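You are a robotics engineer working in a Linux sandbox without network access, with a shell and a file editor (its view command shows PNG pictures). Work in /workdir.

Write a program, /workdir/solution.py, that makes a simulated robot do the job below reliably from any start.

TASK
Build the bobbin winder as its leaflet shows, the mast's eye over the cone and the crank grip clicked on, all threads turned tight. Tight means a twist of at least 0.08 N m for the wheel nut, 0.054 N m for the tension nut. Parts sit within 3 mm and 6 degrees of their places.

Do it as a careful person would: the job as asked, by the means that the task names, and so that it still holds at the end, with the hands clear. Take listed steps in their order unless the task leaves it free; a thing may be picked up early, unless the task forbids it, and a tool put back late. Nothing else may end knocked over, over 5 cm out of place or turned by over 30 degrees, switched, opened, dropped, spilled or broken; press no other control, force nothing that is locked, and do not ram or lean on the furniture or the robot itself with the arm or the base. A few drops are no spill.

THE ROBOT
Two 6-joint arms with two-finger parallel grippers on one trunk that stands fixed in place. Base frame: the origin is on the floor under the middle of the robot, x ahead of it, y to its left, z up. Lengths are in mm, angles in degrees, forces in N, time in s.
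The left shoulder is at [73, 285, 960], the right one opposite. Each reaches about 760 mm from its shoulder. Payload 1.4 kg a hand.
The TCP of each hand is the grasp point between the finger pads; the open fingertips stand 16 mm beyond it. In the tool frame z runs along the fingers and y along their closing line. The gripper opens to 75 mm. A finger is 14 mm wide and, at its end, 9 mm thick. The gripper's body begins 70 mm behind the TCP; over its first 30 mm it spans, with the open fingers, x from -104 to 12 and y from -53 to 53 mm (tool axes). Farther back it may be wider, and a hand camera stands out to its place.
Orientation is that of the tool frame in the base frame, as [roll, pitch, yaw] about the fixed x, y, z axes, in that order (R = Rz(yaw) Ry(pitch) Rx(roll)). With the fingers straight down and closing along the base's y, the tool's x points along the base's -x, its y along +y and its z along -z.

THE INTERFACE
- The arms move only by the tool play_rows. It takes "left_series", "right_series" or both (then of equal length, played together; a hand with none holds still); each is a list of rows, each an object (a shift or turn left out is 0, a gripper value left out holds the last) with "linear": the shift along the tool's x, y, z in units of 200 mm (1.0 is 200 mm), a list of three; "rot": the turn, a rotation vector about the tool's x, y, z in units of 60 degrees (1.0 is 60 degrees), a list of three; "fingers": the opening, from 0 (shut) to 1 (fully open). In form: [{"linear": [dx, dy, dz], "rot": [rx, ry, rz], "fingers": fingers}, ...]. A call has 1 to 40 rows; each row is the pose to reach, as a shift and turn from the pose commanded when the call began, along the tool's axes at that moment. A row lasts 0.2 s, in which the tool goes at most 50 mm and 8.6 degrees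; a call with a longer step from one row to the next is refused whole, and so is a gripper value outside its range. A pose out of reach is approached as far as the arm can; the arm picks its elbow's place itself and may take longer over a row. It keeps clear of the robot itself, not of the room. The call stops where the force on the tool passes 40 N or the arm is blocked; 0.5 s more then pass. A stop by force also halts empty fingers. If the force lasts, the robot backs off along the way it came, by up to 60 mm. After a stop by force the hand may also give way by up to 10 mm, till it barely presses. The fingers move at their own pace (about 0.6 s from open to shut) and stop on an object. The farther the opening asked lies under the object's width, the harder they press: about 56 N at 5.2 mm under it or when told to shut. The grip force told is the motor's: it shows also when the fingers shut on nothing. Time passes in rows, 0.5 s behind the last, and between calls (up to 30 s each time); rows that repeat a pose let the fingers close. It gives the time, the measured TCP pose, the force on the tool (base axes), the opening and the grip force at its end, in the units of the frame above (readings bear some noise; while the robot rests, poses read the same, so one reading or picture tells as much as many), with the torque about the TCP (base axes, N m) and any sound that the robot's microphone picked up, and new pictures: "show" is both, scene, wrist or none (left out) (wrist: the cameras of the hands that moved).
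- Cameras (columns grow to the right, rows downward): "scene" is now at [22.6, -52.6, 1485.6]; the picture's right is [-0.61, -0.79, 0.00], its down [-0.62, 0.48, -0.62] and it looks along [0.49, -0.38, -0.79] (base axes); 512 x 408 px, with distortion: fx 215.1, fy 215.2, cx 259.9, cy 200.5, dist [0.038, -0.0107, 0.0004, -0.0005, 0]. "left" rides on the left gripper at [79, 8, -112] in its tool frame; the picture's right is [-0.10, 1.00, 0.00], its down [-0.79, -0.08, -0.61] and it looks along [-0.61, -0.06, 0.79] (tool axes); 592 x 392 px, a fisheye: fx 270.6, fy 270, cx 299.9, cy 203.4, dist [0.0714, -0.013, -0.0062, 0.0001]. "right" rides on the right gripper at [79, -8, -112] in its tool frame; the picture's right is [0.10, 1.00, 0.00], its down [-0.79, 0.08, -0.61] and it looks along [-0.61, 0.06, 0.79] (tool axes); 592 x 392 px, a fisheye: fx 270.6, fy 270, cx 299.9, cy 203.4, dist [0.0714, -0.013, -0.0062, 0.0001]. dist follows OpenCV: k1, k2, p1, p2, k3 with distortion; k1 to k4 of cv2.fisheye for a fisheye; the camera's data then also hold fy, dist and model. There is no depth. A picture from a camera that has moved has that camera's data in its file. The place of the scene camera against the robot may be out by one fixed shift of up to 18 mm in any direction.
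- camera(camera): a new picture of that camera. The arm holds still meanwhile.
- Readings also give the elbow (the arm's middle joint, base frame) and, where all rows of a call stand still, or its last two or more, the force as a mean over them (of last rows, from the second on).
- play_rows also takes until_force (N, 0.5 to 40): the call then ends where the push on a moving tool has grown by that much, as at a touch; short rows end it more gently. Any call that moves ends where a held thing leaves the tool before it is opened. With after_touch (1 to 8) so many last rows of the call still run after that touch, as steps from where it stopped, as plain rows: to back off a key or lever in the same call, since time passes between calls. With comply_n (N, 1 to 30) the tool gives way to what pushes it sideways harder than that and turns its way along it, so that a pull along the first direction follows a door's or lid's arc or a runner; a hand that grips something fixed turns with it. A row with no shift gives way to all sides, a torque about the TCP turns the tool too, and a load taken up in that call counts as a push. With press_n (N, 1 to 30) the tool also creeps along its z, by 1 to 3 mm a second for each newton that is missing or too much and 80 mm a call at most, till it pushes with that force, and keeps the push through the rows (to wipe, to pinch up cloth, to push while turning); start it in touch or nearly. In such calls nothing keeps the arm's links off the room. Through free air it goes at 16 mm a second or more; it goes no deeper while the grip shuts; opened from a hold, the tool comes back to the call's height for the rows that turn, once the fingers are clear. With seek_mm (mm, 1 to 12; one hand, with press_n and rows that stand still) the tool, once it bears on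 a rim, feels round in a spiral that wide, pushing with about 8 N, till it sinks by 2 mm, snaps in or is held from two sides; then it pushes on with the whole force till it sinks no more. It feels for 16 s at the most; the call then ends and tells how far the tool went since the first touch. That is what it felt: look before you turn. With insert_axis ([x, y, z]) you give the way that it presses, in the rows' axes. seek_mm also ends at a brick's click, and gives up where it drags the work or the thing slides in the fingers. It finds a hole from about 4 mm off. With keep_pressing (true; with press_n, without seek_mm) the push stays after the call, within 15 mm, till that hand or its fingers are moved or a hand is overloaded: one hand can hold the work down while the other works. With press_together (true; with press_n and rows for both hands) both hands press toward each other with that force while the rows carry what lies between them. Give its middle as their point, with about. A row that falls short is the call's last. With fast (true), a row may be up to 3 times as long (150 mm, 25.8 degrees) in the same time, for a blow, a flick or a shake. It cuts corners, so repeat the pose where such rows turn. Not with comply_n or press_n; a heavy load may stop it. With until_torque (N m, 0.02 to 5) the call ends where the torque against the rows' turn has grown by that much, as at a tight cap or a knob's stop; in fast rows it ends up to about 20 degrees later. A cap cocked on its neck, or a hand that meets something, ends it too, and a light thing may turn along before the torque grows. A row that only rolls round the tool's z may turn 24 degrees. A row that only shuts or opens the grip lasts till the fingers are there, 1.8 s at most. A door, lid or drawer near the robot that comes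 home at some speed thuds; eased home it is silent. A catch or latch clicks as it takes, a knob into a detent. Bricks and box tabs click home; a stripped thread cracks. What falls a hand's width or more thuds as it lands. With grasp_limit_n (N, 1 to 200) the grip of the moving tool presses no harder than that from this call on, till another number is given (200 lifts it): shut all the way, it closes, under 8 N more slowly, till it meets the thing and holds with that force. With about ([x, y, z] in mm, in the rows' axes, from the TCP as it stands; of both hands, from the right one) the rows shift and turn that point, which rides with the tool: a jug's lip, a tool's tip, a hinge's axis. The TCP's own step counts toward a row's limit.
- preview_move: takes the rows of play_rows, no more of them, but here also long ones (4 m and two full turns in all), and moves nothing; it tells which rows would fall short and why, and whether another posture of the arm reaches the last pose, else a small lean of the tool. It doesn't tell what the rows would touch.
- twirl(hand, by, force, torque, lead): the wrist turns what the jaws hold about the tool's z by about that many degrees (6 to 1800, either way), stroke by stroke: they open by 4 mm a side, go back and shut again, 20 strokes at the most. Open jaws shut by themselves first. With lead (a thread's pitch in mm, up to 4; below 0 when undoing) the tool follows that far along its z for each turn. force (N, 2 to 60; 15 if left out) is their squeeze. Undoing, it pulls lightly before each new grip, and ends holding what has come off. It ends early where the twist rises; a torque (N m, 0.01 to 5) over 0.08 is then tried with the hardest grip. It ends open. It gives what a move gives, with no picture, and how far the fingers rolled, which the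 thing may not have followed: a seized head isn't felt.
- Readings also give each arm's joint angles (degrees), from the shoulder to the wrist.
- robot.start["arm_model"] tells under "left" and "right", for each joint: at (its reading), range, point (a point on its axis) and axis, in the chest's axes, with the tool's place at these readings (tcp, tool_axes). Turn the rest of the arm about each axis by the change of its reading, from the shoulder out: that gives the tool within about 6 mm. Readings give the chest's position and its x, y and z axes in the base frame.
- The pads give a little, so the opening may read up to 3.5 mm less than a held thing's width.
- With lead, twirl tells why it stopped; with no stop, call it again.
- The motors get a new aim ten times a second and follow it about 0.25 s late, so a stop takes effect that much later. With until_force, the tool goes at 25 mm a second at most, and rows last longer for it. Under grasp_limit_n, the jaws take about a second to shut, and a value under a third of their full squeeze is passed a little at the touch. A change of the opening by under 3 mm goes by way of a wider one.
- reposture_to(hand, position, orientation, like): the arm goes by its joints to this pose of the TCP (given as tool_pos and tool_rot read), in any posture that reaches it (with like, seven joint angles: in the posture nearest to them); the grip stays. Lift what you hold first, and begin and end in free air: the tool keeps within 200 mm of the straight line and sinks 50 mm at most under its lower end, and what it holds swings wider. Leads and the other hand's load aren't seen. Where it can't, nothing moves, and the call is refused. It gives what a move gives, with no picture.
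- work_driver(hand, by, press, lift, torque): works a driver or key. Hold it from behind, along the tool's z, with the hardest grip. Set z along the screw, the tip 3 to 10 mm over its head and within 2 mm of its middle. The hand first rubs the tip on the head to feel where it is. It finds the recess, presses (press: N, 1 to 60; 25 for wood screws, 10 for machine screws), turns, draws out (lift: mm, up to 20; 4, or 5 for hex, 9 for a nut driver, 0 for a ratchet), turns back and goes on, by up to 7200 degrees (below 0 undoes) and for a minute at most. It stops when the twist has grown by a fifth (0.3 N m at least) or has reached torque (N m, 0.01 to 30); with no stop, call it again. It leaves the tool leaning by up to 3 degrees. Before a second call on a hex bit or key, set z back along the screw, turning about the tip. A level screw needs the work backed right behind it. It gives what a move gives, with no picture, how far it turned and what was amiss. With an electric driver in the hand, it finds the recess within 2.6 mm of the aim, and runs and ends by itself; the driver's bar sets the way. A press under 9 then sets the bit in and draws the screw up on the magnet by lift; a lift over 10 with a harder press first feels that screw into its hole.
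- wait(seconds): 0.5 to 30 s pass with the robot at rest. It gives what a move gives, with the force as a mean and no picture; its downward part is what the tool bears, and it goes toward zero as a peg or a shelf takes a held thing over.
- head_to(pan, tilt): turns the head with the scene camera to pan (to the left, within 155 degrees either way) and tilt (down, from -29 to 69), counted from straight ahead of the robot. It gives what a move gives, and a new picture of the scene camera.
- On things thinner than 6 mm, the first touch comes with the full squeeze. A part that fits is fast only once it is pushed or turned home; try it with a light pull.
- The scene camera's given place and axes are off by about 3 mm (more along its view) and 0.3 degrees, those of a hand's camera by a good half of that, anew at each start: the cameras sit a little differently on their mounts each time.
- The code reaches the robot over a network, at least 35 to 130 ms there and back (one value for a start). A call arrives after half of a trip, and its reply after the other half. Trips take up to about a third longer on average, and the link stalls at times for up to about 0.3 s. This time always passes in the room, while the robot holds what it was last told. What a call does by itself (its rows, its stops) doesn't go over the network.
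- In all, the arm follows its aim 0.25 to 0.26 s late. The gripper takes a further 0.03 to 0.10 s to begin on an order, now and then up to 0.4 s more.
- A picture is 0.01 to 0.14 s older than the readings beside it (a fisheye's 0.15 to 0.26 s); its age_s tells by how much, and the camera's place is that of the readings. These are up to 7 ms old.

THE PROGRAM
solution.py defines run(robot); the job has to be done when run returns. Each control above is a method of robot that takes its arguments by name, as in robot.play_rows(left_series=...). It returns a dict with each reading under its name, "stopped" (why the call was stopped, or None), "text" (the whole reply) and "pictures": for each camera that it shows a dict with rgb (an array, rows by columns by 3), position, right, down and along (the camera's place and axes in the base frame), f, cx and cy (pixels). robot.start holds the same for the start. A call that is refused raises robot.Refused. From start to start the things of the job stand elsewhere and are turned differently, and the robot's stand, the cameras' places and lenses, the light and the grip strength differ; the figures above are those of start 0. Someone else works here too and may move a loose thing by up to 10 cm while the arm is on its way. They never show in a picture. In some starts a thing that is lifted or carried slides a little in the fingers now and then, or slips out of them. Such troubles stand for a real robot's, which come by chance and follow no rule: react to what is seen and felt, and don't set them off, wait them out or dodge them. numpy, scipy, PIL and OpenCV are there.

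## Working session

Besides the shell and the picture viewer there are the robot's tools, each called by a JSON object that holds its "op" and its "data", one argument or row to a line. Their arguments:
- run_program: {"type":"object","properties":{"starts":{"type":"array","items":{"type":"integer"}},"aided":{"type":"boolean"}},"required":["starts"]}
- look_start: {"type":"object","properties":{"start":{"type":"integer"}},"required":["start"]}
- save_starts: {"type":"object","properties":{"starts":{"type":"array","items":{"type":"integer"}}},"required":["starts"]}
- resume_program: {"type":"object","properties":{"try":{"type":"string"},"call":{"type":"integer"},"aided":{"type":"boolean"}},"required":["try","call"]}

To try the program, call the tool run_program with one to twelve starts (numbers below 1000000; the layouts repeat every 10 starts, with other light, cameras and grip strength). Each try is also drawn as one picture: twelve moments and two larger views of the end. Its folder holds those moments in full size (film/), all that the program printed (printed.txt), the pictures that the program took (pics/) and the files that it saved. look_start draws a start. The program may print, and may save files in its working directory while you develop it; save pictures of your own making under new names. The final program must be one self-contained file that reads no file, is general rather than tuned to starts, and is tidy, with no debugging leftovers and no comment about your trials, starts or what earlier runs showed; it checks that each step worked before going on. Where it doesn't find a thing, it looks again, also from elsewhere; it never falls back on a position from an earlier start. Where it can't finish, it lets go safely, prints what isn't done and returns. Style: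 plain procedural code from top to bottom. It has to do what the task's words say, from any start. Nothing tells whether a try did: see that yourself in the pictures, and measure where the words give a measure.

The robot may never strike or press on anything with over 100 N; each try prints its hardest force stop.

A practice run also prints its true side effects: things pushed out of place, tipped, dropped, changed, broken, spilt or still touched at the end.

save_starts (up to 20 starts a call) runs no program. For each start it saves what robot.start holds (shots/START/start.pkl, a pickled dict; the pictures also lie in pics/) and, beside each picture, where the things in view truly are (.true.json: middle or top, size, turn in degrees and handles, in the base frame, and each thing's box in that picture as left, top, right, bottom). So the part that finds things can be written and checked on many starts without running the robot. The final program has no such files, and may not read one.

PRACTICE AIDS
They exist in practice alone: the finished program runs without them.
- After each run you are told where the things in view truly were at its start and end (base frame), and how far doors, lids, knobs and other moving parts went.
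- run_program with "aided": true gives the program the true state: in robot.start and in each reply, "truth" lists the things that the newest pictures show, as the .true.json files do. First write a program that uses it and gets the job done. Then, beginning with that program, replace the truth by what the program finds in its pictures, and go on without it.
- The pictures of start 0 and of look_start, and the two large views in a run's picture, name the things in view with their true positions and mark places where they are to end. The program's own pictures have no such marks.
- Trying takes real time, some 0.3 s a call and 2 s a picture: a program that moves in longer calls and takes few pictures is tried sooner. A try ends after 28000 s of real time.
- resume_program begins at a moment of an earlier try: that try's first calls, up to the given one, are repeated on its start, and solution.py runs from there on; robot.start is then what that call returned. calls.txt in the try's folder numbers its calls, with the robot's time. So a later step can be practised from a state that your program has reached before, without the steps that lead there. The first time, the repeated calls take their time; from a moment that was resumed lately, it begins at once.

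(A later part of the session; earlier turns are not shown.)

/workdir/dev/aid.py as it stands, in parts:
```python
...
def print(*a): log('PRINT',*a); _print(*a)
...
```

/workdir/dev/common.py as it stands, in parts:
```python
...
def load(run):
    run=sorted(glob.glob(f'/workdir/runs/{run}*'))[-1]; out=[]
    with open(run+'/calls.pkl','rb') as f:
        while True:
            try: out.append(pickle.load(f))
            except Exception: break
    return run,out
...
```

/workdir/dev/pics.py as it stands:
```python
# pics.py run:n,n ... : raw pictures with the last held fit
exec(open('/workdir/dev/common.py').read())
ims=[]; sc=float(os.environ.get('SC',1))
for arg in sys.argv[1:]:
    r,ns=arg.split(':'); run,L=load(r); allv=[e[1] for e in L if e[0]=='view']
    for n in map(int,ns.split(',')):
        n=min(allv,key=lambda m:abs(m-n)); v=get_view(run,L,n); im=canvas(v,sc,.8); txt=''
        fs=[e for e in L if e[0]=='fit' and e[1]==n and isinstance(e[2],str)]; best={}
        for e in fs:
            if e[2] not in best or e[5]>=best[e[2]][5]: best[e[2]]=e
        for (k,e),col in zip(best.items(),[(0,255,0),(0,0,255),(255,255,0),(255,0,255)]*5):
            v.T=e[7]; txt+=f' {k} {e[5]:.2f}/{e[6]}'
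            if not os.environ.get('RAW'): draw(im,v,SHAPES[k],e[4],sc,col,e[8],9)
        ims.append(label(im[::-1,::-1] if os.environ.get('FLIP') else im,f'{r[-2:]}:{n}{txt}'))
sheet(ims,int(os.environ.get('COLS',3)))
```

View /workdir/out/a.png

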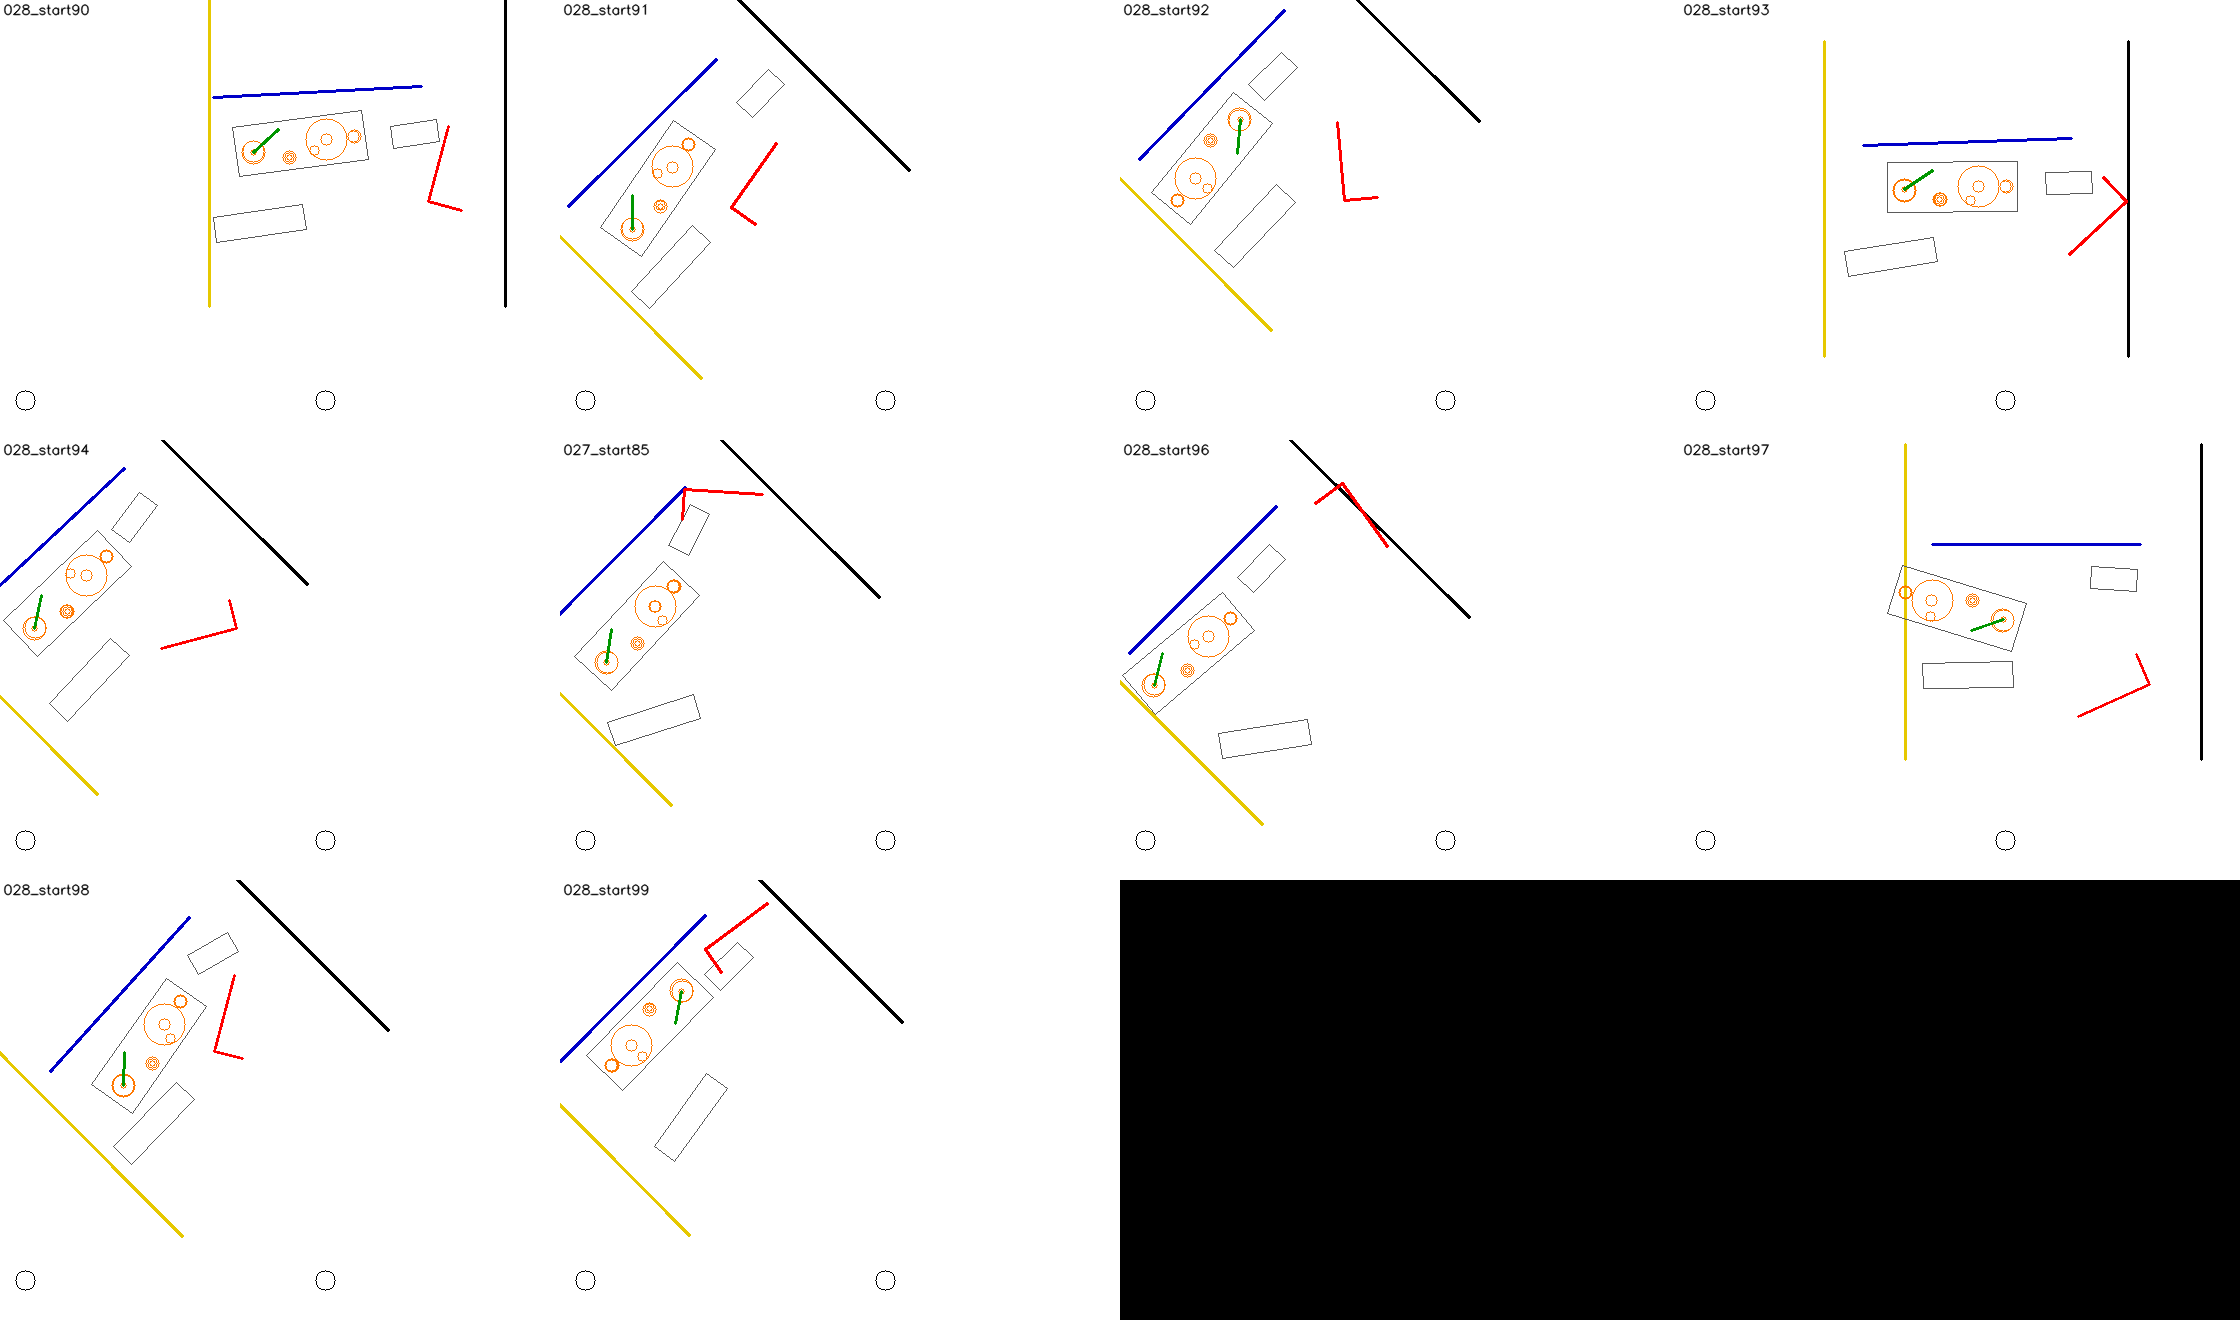

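```bash
cd /workdir; awk '/STEP mast/{p=1} p' runs/028_start96/log.txt | grep -E "STEP| pick |PRINT|laid|work yaw|RESULT|inspect|picked" | cut -c1-150; awk '/STEP mast/{p=1} p' runs/027_start85/log.txt | grep -E "STEP| pick |PRINT|laid|work yaw|RESULT|inspect|picked" | cut -c1-150|head -30; python - <<'E'
import json,glob
for s in (35,36,39):
    for f in sorted(glob.glob(f'/workdir/shots/{s}/**/*scene*.true.json',recursive=True))[:1]:
        d=json.load(open(f)); d=d if isinstance(d,list) else d.get('things',d)
        for t in d:
            if 'mast' in t['name'] or 'tyre' in t['name']: print(s,t)
E
ls shots
```

```text
[742 1564] STEP mast 0
[753 1585]  inspect mast True [-3.3 -0.9  0.3 92. ]
[753 1585]  pick mast right tilt 53 at [-60. -47. 150.]
[756 1606]   see mast pick 0.61 0.84 [-0.8 -1.6 -0.4]
[760 1615]   see mast pick 0.31 0.87 [ 0.3  0.6 -0.1]
[764 1624] PRINT Trying the mast again: the fingers missed the mast
[772 1639] STEP mast 1
[783 1659]  inspect mast True [-7.5  3.3 -1.8 92. ]
[783 1659]  pick mast right tilt 54 at [-61. -48. 150.]
[786 1677]   see mast pick 0.51 0.84 [-0.9  3.1 -1.4]
[790 1686]   see mast pick 0.67 0.88 [ 0.3  0.2 -0.7]
[794 1695] PRINT Trying the mast again: the fingers missed the mast
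[802 1710] STEP mast 2
[813 1730]  inspect mast True [-7.8  3.  -1.6 92. ]
[813 1730]  pick mast right tilt 54 at [-61. -48. 150.]
[816 1761]   see mast pick 0.44 0.92 [-0.8  3.1 -0.7]
[820 1769]   see mast pick 0.6 0.93 [-0.3 -0.  -0.6]
[824 1778] PRINT Trying the mast again: the fingers missed the mast
[832 1794] STEP mast 3
[843 1812]  inspect mast True [-3.1 -0.8  0.4 92. ]
[843 1812]  pick mast right tilt 61 at [-60. -46. 149.]
[846 1831]   see mast pick 0.53 0.84 [-1.7 -1.  -1.9]
[850 1839]   see mast pick 0.34 0.99 [ 0.5  0.7 -0.3]
[856 1853] PRINT Trying the mast again: the fingers missed the mast
[864 1868] STEP mast 4
[873 1881]  inspect mast True [-0.5  0.6  0.5 92. ]
[873 1881]  pick mast right tilt 42 at [ 1. -7. 52.]
[878 1916]   see mast pick 0.54 0.92 [ 0.7 -1.8  1.9]
[882 1924]   see mast pick 0.31 0.89 [ 1.5  0.7 -1.1]
[885 1930] PRINT Trying the mast again: the fingers missed the mast
[893 1945] STEP mast 5
[902 1958]  inspect mast True [ 4.9  0.5  0.6 92. ]
[902 1958]  pick mast right tilt 43 at [ 1. -7. 52.]
[907 1995]   see mast pick 0.58 0.88 [ 4.7 -3.8  2.5]
[911 2003]   see mast pick 0.5 0.89 [-0.6 -0.2  0.7]
[916 2011]  picked w 0.8 sc 0.32 slip [ 0.2 -0.2  0.2  0.2  0.2  0.4] err [-2.4 -1.5 -3.7 92. ]
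[918 2017] PRINT Trying the mast again: the right arm was stopped: stopped in row 13 (right hand): the held thing left the tool; the commanded pose is
[926 2031] STEP mast 6
[935 2045]  inspect mast False [  83.2   74.  -154.5   92. ]
[946 2068]  pick mast right tilt 49 at [  6.  -3. 136.]
[949 2085]   see mast pick 0.52 0.85 [1.4 2.  0.2]
[953 2094]   see mast pick 0.44 0.77 [ 0.1  0.1 -0. ]
[959 2107] PRINT Trying the mast again: the fingers missed the mast
[967 2123] STEP mast 7
[976 2137]  inspect mast False [301.   -1.2  -6.9  92. ]
[979 2142]  pick mast left tilt -42 at [-18. -16. 163.]
[982 2152]   see mast pick 0.3 0.97 [ 2.4  1.  -0.5]
[982 2152] PRINT Trying the mast again: the mast isn't where it was
[988 2161] STEP mast 8
[997 2178]  inspect mast True [-0.6 -6.4  0.9 92. ]
[997 2178]  pick mast right tilt 39 at [-3.  6. 99.]
[1002 2206]   see mast pick 0.58 0.87 [1.  0.5 2.4]
[1004 2209]   see mast pick 0.46 0.85 [-0.3 -3.1  1.6]
[1009 2217]  picked w 2.2 sc 0.32 slip [ 0.   0.1 -0.3 -0.5  0.9 -1. ] err [-1.9 -5.2 -2.7 92. ]
[1017 2232]  laid mast [ 492. -160.  746.] err [-2.  -2.1  0.7 92. ]
[1028 2254]  inspect mast True [-4.9 -3.1  4.4 92. ]
[1028 2254]  pick mast left tilt 43 at [ -4.   6. 111.]
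[1031 2277]   see mast pick 0.66 0.92 [-1.1 -0.2  1.1]
[1033 2281]   see mast pick 0.64 0.9 [-0.5  0.5  1.3]
[1038 2289]  picked w 2.1 sc 0.37 slip [-0.2 -0.  -0.5  0.1 -0.3 -4.2] err [-9.  -0.6  0.2 91. ]
[1038 2289]  work yaw 180.0 stroke 0.0 tilt -50
[1040 2295] PRINT Trying the mast again: the left arm was stopped: stopped in row 11 (left hand): the held thing left the tool; the commanded pose is 
[1046 2303] STEP mast 9
[1055 2319]  inspect mast False [  81.4  -46.3 -131.5   92. ]
[1061 2330]  pick mast left tilt 22 at [ -5.   7. 107.]
[1064 2355]   see mast pick 0.71 0.8 [-2.2 -0.1 -0.7]
[1068 2364]   see mast pick 0.26 0.76 [0.5 0.2 0. ]
[1073 2372]  picked w 2.2 sc 0.61 slip [ 0.2  0.1 -0.1  0.1  0.7  0.2] err [-2.1 -2.2 -0.3 92. ]
[1081 2386]  laid mast [ 472. -167.  746.] err [ -5.6   4.9 -14.6  92. ]
[1090 2401]  inspect mast True [-5.  -2.9  2.5 92. ]
[1090 2401]  pick mast left tilt 43 at [ -4.   6. 111.]
[1093 2428]   see mast pick 0.61 0.94 [ 6.1 -1.6 -0.7]
[1097 2436]   see mast pick 0.47 0.9 [-1.5 -0.6 -0.2]
[1102 2444]  picked w 2.2 sc 0.34 slip [-0.1 -0.2 -0.   0.4  0.   0.2] err [-9.5 -5.8  3.8 93. ]
[1102 2444]  work yaw 180.0 stroke 0.0 tilt -50
[1239 2762] RESULT mast False cpu 407
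[1239 2762] PRINT Not done (the mast could not be fitted): mast
[790 1606] STEP mast 0
[799 1621]  inspect mast True [-3.1  2.7  0.5 92. ]
[799 1621] PRINT Trying the mast again: no hand can bring the mast to its place
[805 1633] STEP mast 1
[814 1645]  inspect mast True [-6.3  0.6  1.8 92. ]
[814 1645] PRINT Trying the mast again: no hand can bring the mast to its place
[820 1659] STEP mast 2
[829 1671]  inspect mast True [-2.8 -0.5  1.5 92. ]
[829 1671] PRINT Trying the mast again: no hand can bring the mast to its place
[835 1685] STEP mast 3
[844 1697]  inspect mast True [-2.7  1.7  2.4 92. ]
[844 1697] PRINT Trying the mast again: no hand can bring the mast to its place
[850 1711] STEP mast 4
[859 1723]  inspect mast True [-3.  -0.   3.2 92. ]
[859 1723] PRINT Trying the mast again: no hand can bring the mast to its place
[865 1737] STEP mast 5
[874 1749]  inspect mast True [-5.1  1.7  1.9 92. ]
[874 1749] PRINT Trying the mast again: no hand can bring the mast to its place
[880 1763] STEP mast 6
[889 1775]  inspect mast True [-2.1 -1.3  0.5 92. ]
[889 1775] PRINT Trying the mast again: no hand can bring the mast to its place
[895 1789] STEP mast 7
[904 1801]  inspect mast True [ 0.6  1.6 -1.5 92. ]
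[904 1801] PRINT Trying the mast again: no hand can bring the mast to its place
[907 1811] PRINT Not done (the mast could not be fitted): mast
0
1
2
3
4
5
6
7
8
9
```

```bash
cd /workdir; sed -n 198,294p src/f_find.py
```

```text
    return guesses


def ridge(views, starts, ends, radius):
    """How clearly the pictures show a thin bar between each start and end."""
    total = np.zeros(starts.shape[:-1])
    for view in views:
        points = starts[..., None, :] + np.linspace(0.1, 0.9, 14)[:, None] * (ends - starts)[..., None, :]
        across = unit(np.cross((ends - starts)[..., None, :], points - view.T[:3, 3]))
        uv = pixels(view, points)
        step = pixels(view, points + across) - uv
        reach = radius + 2 / norm(step, axis=-1, keepdims=True)
        middle, left, right = (sample(tints(view), uv + side * reach * step) for side in (0, 1, -1))
        contrast = np.minimum(norm(middle - left, axis=-1), norm(middle - right, axis=-1)) - 2 * abs(middle[..., 1:]).max(-1) * 0.2
        total = total + (np.clip(contrast, 0, 0.3) * shown(view, uv)).mean(-1)
    return total / max(len(views), 1) / 0.3


def rate_mast(views, poses):
    """How clearly the pictures show the mast's black foot, its stem and its arm in these poses (rows)."""
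    foot, neck, bend, eye = np.moveaxis(apply(poses, [(0, 0, 0), (0, 0, MAST_FOOT), (0, 0, MAST_TOP), (*MAST_EYE, MAST_TOP)]), 1, 0)
    along = apply(poses, np.array([3, 8, 15, 22, 29, 36, 41, -11, -8, 52, 55])[:, None] * UP)
    black = sum(likeness(sample(tints(view), pixels(view, along)), "tyre") for view in views) / len(views)
    sunk = np.maximum(TABLE + 2 - np.minimum(np.minimum(foot[:, 2], bend[:, 2]), eye[:, 2]), 0) / 20 + (eye[:, 2] - TABLE) / 1000
    return np.column_stack([0.5 * ridge(views, foot, neck, 5) + 0.8 * (black[:, :7].mean(1) - black[:, 7:].mean(1)),
                            ridge(views, neck, bend, 2), ridge(views, bend, eye, 2) - sunk])


def polish_mast(views, mast, T):
    """A list with the guess that comes of nudging this pose of the mast, or an empty one."""
    near = best_views(views, apply(T, (0, 0, 90)), 4)
    for size in (1, 0.7, 0.4) if near else ():
        nudges = motion(job.rng.normal(0, size, (300, 6)) * (1.2, 1.2, 4, 1.5, 1.5, 2) * (np.arange(300) > 0)[:, None])
        tried = T @ shift(0, 0, 60) @ nudges @ shift(0, 0, -60)
        shows = rate_mast(near, tried)
        T, shows = tried[np.argmax(shows.sum(1))], shows[np.argmax(shows.sum(1))]
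    if not near or shows.min() < 0.15 or not on_bench(apply(T, [(0, 0, 20), (0, 0, MAST_TOP)]), -15).all():
        return []
    suppose(mast, T, 2, 2, 1.5)
    guess = judge(views, mast, 0)
    guess.rating = 0.75 * guess.rating + 0.25 * shows.min() + 0.3 * shows.mean()
    return [guess]


def guess_mast(views, mast):
    """Guesses about the lying mast: first its black foot, then its stem, then its arm."""
    guesses, taken = [], [t for t in job.things if t is not mast and upright(t) and t.kind not in ("block", "rod")]
    for _, foot in patches(views, "tyre", 6, np.array([16.0, 0.0]), 4.5, 5, taken):
        yaw, rise, side = (a.ravel() for a in np.meshgrid(np.r_[-13:14, 167:194], np.arange(-2, 13, 2.0), (-2, 0, 2)))
        poses = foot @ turn("z", yaw) @ shift(0, side, 5) @ turn("y", 90 - rise) @ shift(0, 0, -MAST_FOOT / 2)
        stems = ridge(best_views(views, foot[:3, 3], 4), *np.moveaxis(apply(poses, [(0, 0, MAST_FOOT), (0, 0, MAST_TOP)]), 1, 0), 2)
        roll, along = (a.ravel() for a in np.meshgrid(np.arange(0, 360, 4.0), np.arange(-12, 13, 2.0)))
        poses = poses[np.argmax(stems - rise / 300)] @ shift(0, 0, along) @ turn("z", roll)
        near = best_views(views, apply(poses[0], (0, 0, 90)), 4)
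        if stems.max() > 0.15 and near:
            shows = rate_mast(near, poses).sum(1)
            for _ in range(3):
                guesses += polish_mast(views, mast, poses[np.argmax(shows)])
                shows[abs(wrap(roll - roll[np.argmax(shows)])) < 30] = -9
    return guesses


def guesses_about(views, thing):
    """Guesses about a thing, best first; one beyond the tape is likelier to be a part of the other kit."""
    guesses = {"mast": guess_mast, "rod": guess_rod}.get(thing.kind, guess_upright)(views, thing)
    thing.T = None
    return sorted(guesses, key=lambda guess: np.clip((inv(job.bench) @ guess.T)[1, 3] / 400, 0, 0.2) - guess.rating)


def find(views, thing):
    """Finds a thing in these pictures; where they leave a doubt, it adds closer ones of the likeliest places."""
    checked = []
    for _ in range(6):
        guesses = guesses_about(views, thing)
        if not guesses:
            return False
        best = guesses[0]
        rival = max([g.rating for g in guesses if norm((g.T - best.T) @ (-30, 0, 0, 1) if thing.kind == "mast" else (g.T - best.T)[:3, 3]) > 15
                     and thing.kind != "disc"], default=0)
        unchecked = [g for g in guesses if all(norm((g.T - T)[:3, 3]) > 25 for T in checked)]
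        if best.rating > max(0.8, rival + 0.2) or best.rating > 0.7 and not any(g is best for g in unchecked):
            thing.T, thing.doubt = best.T, best.doubt
            return True
        if not unchecked:
            return False
        thing.T = unchecked[0].T
        checked.append(thing.T)
        views.append(look_at(middle_of(thing), 200, before=best_views(views, middle_of(thing), 1), skip=[thing]))
    thing.T = None
    return False


def find_parts(views):
    """Finds the plainest things first, since they tell where the others can't be."""
    for kind in ("wheel", "cone", "board", "block", "rod", "washer", "disc", "disc", "seat", "crank grip", "bobbin",
                 "tension nut", "tyre", "wheel nut", "mast", "spindle", "spring"):
        find(views, new_thing(kind))
```

```bash
cd /workdir; python - <<'E'
import json,glob
for s in (5,6,9,3):
    seen=set()
    for f in sorted(glob.glob(f'/workdir/shots/{s}/**/*.true.json',recursive=True)):
        d=json.load(open(f)); d=d if isinstance(d,list) else d.get('things',d)
        for t in d:
            if ('mast' in t['name'] or 'tyre' in t['name']) and t['name'] not in seen: seen.add(t['name']); print(s,t)
E
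SC=1.5 COLS=2 python dev/pics.py 028_start96:747,750,753,756 027_start85:793,796,799 028_start99:786
```

```text
5 {'name': 'rubber tyre', 'centre': [686.0, -59.0, 744.0], 'size': [27.0, 27.0, 9.0], 'yaw': -55.0, 'tilt': 0, 'foot_top_z': [740.0, 749.0]}
5 {'name': 'thread mast', 'centre': [716.0, 6.0, 759.0], 'size': [66.0, 49.0, 158.0], 'yaw': -5.0, 'tilt': 92, 'foot_top_z': [726.0, 792.0]}
6 {'name': 'rubber tyre', 'centre': [249.0, 266.0, 744.0], 'size': [27.0, 27.0, 9.0], 'yaw': -25.0, 'tilt': 0, 'foot_top_z': [740.0, 749.0], 'box': [404, 28, 431, 53]}
6 {'name': 'thread mast', 'centre': [680.0, -105.0, 750.0], 'size': [66.0, 49.0, 158.0], 'yaw': -49.0, 'tilt': 92, 'foot_top_z': [710.0, 790.0]}
9 {'name': 'rubber tyre', 'centre': [389.0, 216.0, 744.0], 'size': [27.0, 27.0, 9.0], 'yaw': -160.0, 'tilt': 0, 'foot_top_z': [740.0, 749.0], 'box': [295, 124, 316, 145]}
9 {'name': 'thread mast', 'centre': [734.0, -23.0, 765.0], 'size': [66.0, 49.0, 158.0], 'yaw': 39.0, 'tilt': 90, 'foot_top_z': [740.0, 790.0]}
3 {'name': 'rubber tyre', 'centre': [215.0, -149.0, 744.0], 'size': [27.0, 27.0, 9.0], 'yaw': 131.0, 'tilt': 0, 'foot_top_z': [740.0, 749.0], 'box': [165, 50, 192, 76]}
3 {'name': 'thread mast', 'centre': [428.0, -465.0, 748.0], 'size': [66.0, 49.0, 158.0], 'yaw': -136.0, 'tilt': 92, 'foot_top_z': [706.0, 789.0], 'box': [60, 183, 87, 253]}
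```

View /workdir/out/a.png

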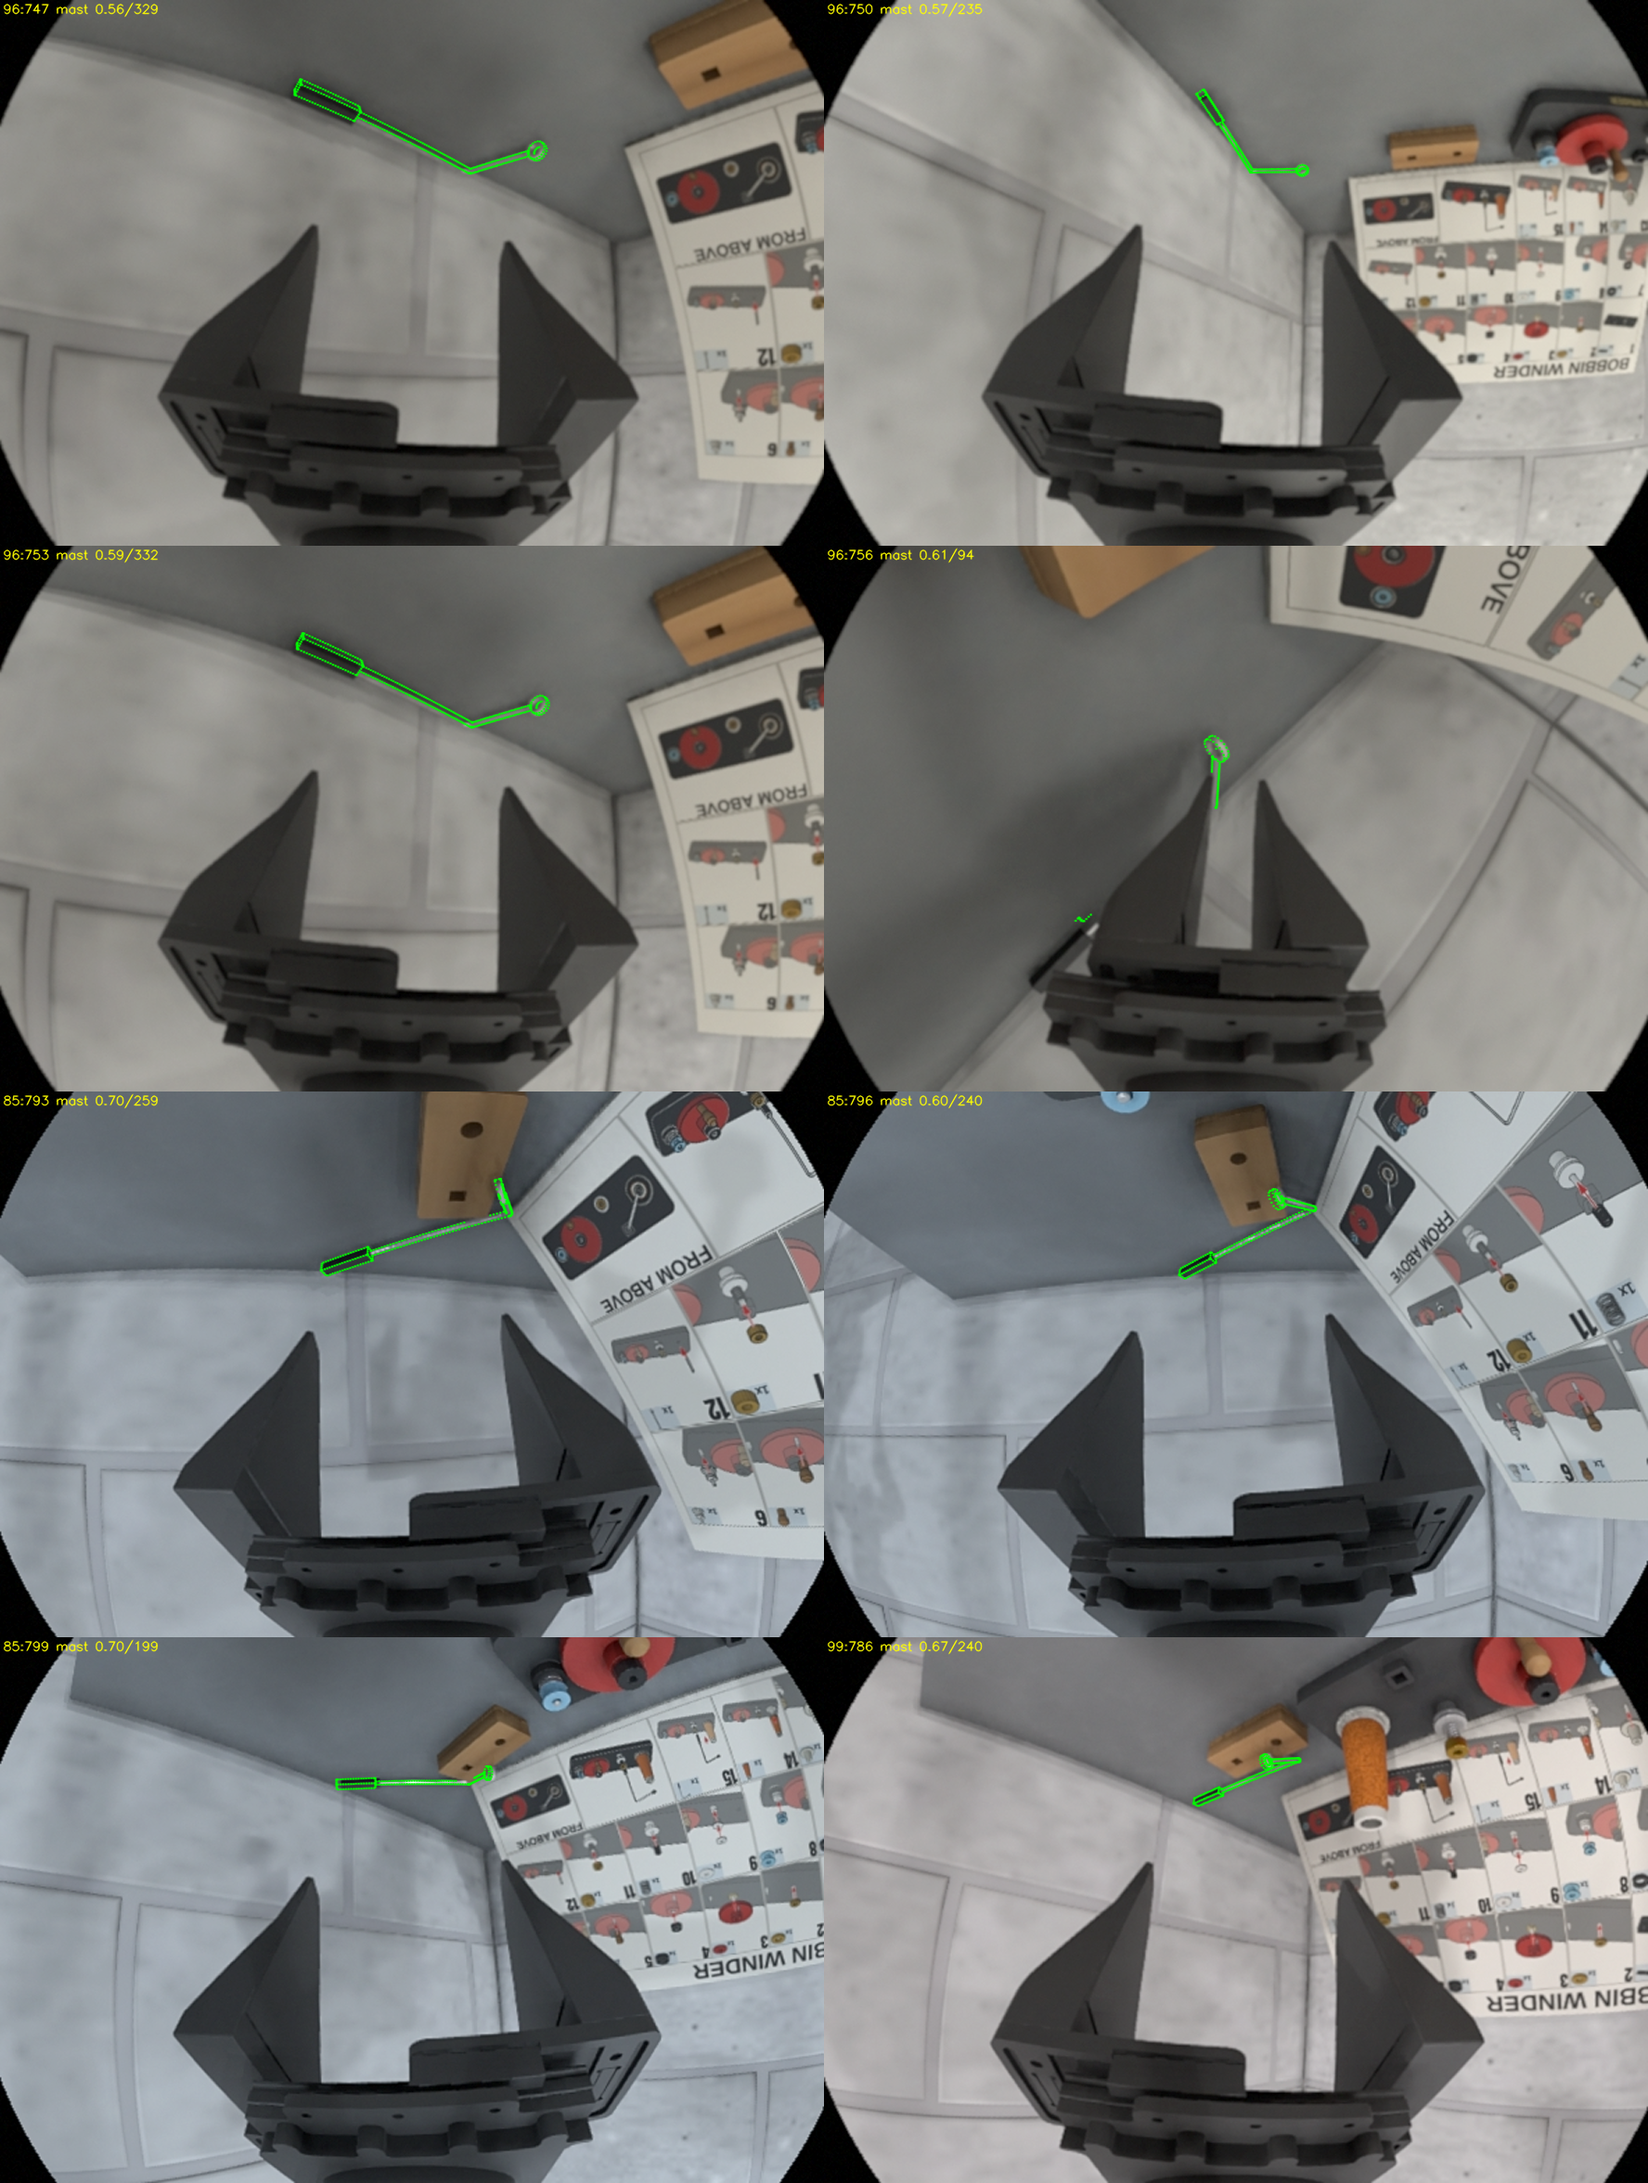

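```bash
cd /workdir; cat dev/mastins.py; python dev/mastins.py '02[5678]_*' | cut -c1-220
```

```text
import re,glob,sys,numpy as np
for f in sorted(glob.glob('/workdir/runs/'+sys.argv[1]+'/log.txt')):
    txt=open(f).read(); i=txt.find('STEP mast 0')
    if i<0: continue
    cur=None; out=[]
    for l in txt[i:].split('\n'):
        if ' pick mast' in l: pk=l.split('pick mast')[1]
        if 'picked w' in l: pw=l.split('picked')[1].split('slip')[0]
        if 'work yaw' in l: cur=dict(n=l.split()[0],pk=pk+pw,w=l.split('work')[1].replace('stroke 0.0 ',''),e=[],rub=0,res='',sc=[]); out.append(cur)
        if cur is None: continue
        m=re.search(r'(near|touch) \[(.*?)\] true \[(.*?)\].* sc (\S+) (\S+)',l)
        if m: cur['e'].append(np.array(m[3].split(),float)[:3]-np.array(m[2].split(),float)); cur['sc'].append(float(m[4])); cur['t']=cur.get('t',m[3].split()[3])
        if ' rub ' in l: cur['rub']+=1
        if 'lowered' in l: cur['res']+=l.split()[-1][0]
        if ' seated' in l: cur['res']+=' seated '+l.split('seated')[1].split()[0]
    for c in out: print(f.split('/')[-2][-2:]+c['n'],c['pk'],c['w'],'err',np.round(np.mean(c['e'][:2],0),1) if c['e'] else '',c.get('t'),'sc',np.round(np.mean(c['sc'][:2]),2),'rubs',c['rub'],c['res'])
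70[1130  right tilt -21 at [ 4. -7. 82.] w 2.3 sc 0.75   yaw -0.0 tilt 71 err [ 0.  -0.6 -0.4] 2. sc 0.74 rubs 0 T seated False
74[1163  left tilt 34 at [  3.  -7. 109.] w 1.8 sc 0.43   yaw 0.0 tilt -60 err  None sc nan rubs 0 
74[1169  left tilt 34 at [  3.  -7. 109.] w 1.8 sc 0.43   yaw -0.0 tilt -60 err  None sc nan rubs 0 
74[1208  left tilt 43 at [  3.  -6. 111.] w 2.1 sc 0.27   yaw 0.0 tilt -50 err  None sc nan rubs 0 
74[1214  left tilt 43 at [  3.  -6. 111.] w 2.1 sc 0.27   yaw -0.0 tilt -50 err  None sc nan rubs 0 
74[1254  left tilt 43 at [  3.  -6. 111.] w 2.2 sc 0.38   yaw 0.0 tilt -49 err  None sc nan rubs 0 
74[1260  left tilt 43 at [  3.  -6. 111.] w 2.2 sc 0.38   yaw 0.0 tilt -49 err  None sc nan rubs 0 
74[1293  left tilt 43 at [  3.  -6. 111.] w 2.5 sc 0.3   yaw -0.0 tilt -49 err  None sc nan rubs 0 
74[1299  left tilt 43 at [  3.  -6. 111.] w 2.5 sc 0.3   yaw -0.0 tilt -49 err  None sc nan rubs 0 
76[1144  left tilt 42 at [  4.  -6. 111.] w 2.2 sc 0.38   yaw -0.0 tilt -51 err  None sc nan rubs 0 
76[1150  left tilt 42 at [  4.  -6. 111.] w 2.2 sc 0.38   yaw 0.0 tilt -51 err  None sc nan rubs 0 
76[1189  left tilt 42 at [  3.  -6. 111.] w 2.2 sc 0.41   yaw -0.0 tilt -50 err  None sc nan rubs 0 
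76[1195  left tilt 42 at [  3.  -6. 111.] w 2.2 sc 0.41   yaw -0.0 tilt -50 err  None sc nan rubs 0 
76[1224  left tilt 42 at [  3.  -6. 111.] w 2.3 sc 0.44   yaw -0.0 tilt -50 err  None sc nan rubs 0 
76[1230  left tilt 42 at [  3.  -6. 111.] w 2.3 sc 0.44   yaw 0.0 tilt -50 err  None sc nan rubs 0 
76[1268  left tilt 42 at [  4.  -6. 111.] w 2.2 sc 0.39   yaw -0.0 tilt -50 err  None sc nan rubs 0 
76[1274  left tilt 42 at [  4.  -6. 111.] w 2.2 sc 0.39   yaw 0.0 tilt -50 err  None sc nan rubs 0 
78[1388  right tilt -32 at [ 4. -7. 84.] w 2.3 sc 0.65   yaw 0.0 tilt 60 err [-1.8  5.1 -0.6] 1. sc 0.78 rubs 4 
81[726  right tilt -32 at [ 4. -7. 62.] w 2.5 sc 0.8   yaw 0.0 tilt 60 err [ 0.6 -0.3 -0.5] 1. sc 0.77 rubs 2 T seated True
82[800  right tilt -32 at [ 4. -7. 84.] w 2.0 sc 0.66   yaw 180.0 tilt 60 err [-1.1 -0.4 -1.6] 1. sc 0.74 rubs 5 T seated False
83[853  right tilt -32 at [ 4. -7. 62.] w 2.4 sc 0.8   yaw -0.0 tilt 60 err [-1.9  3.4 -0.8] 1. sc 0.83 rubs 3 T seated True
84[714  left tilt 43 at [  2.  -6. 111.] w 2.1 sc 0.45   yaw 0.0 tilt -50 err [ 0.1 -1.3  1.5] 1. sc 0.48 rubs 6 T seated True
87[684  right tilt 43 at [ 4. -5. 64.] w 2.2 sc 0.62   yaw 90.0 tilt -50 err [3.2 1.2 0.5] 1. sc 0.38 rubs 1 T seated True
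87[730  right tilt 50 at [ 3.  6. 86.] w 2.1 sc 0.6   yaw -0.0 tilt 50 err [ 1.6 -1.   0.2] 1. sc 0.57 rubs 1 T seated True
90[670  right tilt -22 at [ 4. -7. 82.] w 2.2 sc 0.66   yaw 0.0 tilt 69 err [ 2.4 -3.4  0.6] 2. sc 0.7 rubs 5 T seated True
91[682  right tilt -22 at [ 5. -7. 82.] w 2.2 sc 0.76   yaw 0.0 tilt 70 err [ 2.8 -3.2 -0.8] 1. sc 0.79 rubs 1 T seated True
92[864  right tilt -33 at [ 4. -7. 84.] w 2.1 sc 0.78   yaw 180.0 tilt 60 err [-0.6 -1.  -0.7] 1. sc 0.73 rubs 0 T seated True
92[896  left tilt 32 at [-19. -15. 163.] w 1.8 sc 0.62   yaw 90.0 tilt 31 err [-0.  -0.6  0.1] 1. sc 0.64 rubs 1 T seated True
92[928  left tilt 49 at [ 7. -0. 86.] w 2.4 sc 0.63   yaw 0.0 tilt 44 err [-2.7  6.  -2.2] 7. sc 0.62 rubs 16 FFFT seated False
92[1111  right tilt -21 at [-5.  7. 82.] w 2.5 sc 0.72   yaw 0.0 tilt 71 err [-1.4  1.6 -0.5] 0. sc 0.67 rubs 7 T seated True
93[783  right tilt -30 at [ 4. -7. 62.] w 2.1 sc 0.78   yaw -0.0 tilt 60 err [ 0.2  0.2 -3.6] 2. sc 0.65 rubs 1 T seated True
94[815  left tilt 42 at [  2.  -6. 111.] w 2.3 sc 0.41   yaw -0.0 tilt -50 err [ 0.  -0.8  1.1] 0. sc 0.44 rubs 2 T seated True
96[1038  left tilt 43 at [ -4.   6. 111.] w 2.1 sc 0.37   yaw 180.0 tilt -50 err  None sc nan rubs 0 
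96[1102  left tilt 43 at [ -4.   6. 111.] w 2.2 sc 0.34   yaw 180.0 tilt -50 err [ 2.6 -4.6  8.6] 1. sc 0.32 rubs 14 FFFFFT seated True
97[638  right tilt 43 at [ 5. -5. 64.] w 2.2 sc 0.68   yaw 90.0 tilt -50 err [-0.3  0.4 -1.1] 1. sc 0.44 rubs 0 T seated True
97[667  right tilt 49 at [ 4.  6. 86.] w 2.4 sc 0.7   yaw 0.0 tilt 50 err [ 0.7 -0.9 -1.3] 1. sc 0.76 rubs 1 T seated True
98[799  right tilt -32 at [ 4. -7. 62.] w 2.2 sc 0.8   yaw 0.0 tilt 60 err [ 2.6 -2.2 -0.3] 0. sc 0.78 rubs 1 T seated True
99[1167  right tilt -32 at [ 4. -7. 84.] w 2.4 sc 0.85   yaw 180.0 tilt 60 err [-1.2  0.6 -0.4] 1. sc 0.71 rubs 0 T seated True
99[1199  left tilt 36 at [-18. -16. 163.] w 1.9 sc 0.61   yaw 90.0 tilt 35 err [-0.4  0.   1. ] 1. sc 0.58 rubs 5 FT seated False
99[1357  right tilt -22 at [-5.  7. 82.] w 2.0 sc 0.83   yaw 0.0 tilt 71 err [-2.2  1.2  0.1] 1. sc 0.78 rubs 2 T seated True
numpy/_core/fromnumeric.py:3860: RuntimeWarning: Mean of empty slice.
  return _methods._mean(a, axis=axis, dtype=dtype,
numpy/_core/_methods.py:144: RuntimeWarning: invalid value encountered in scalar divide
  ret = ret.dtype.type(ret / rcount)
```

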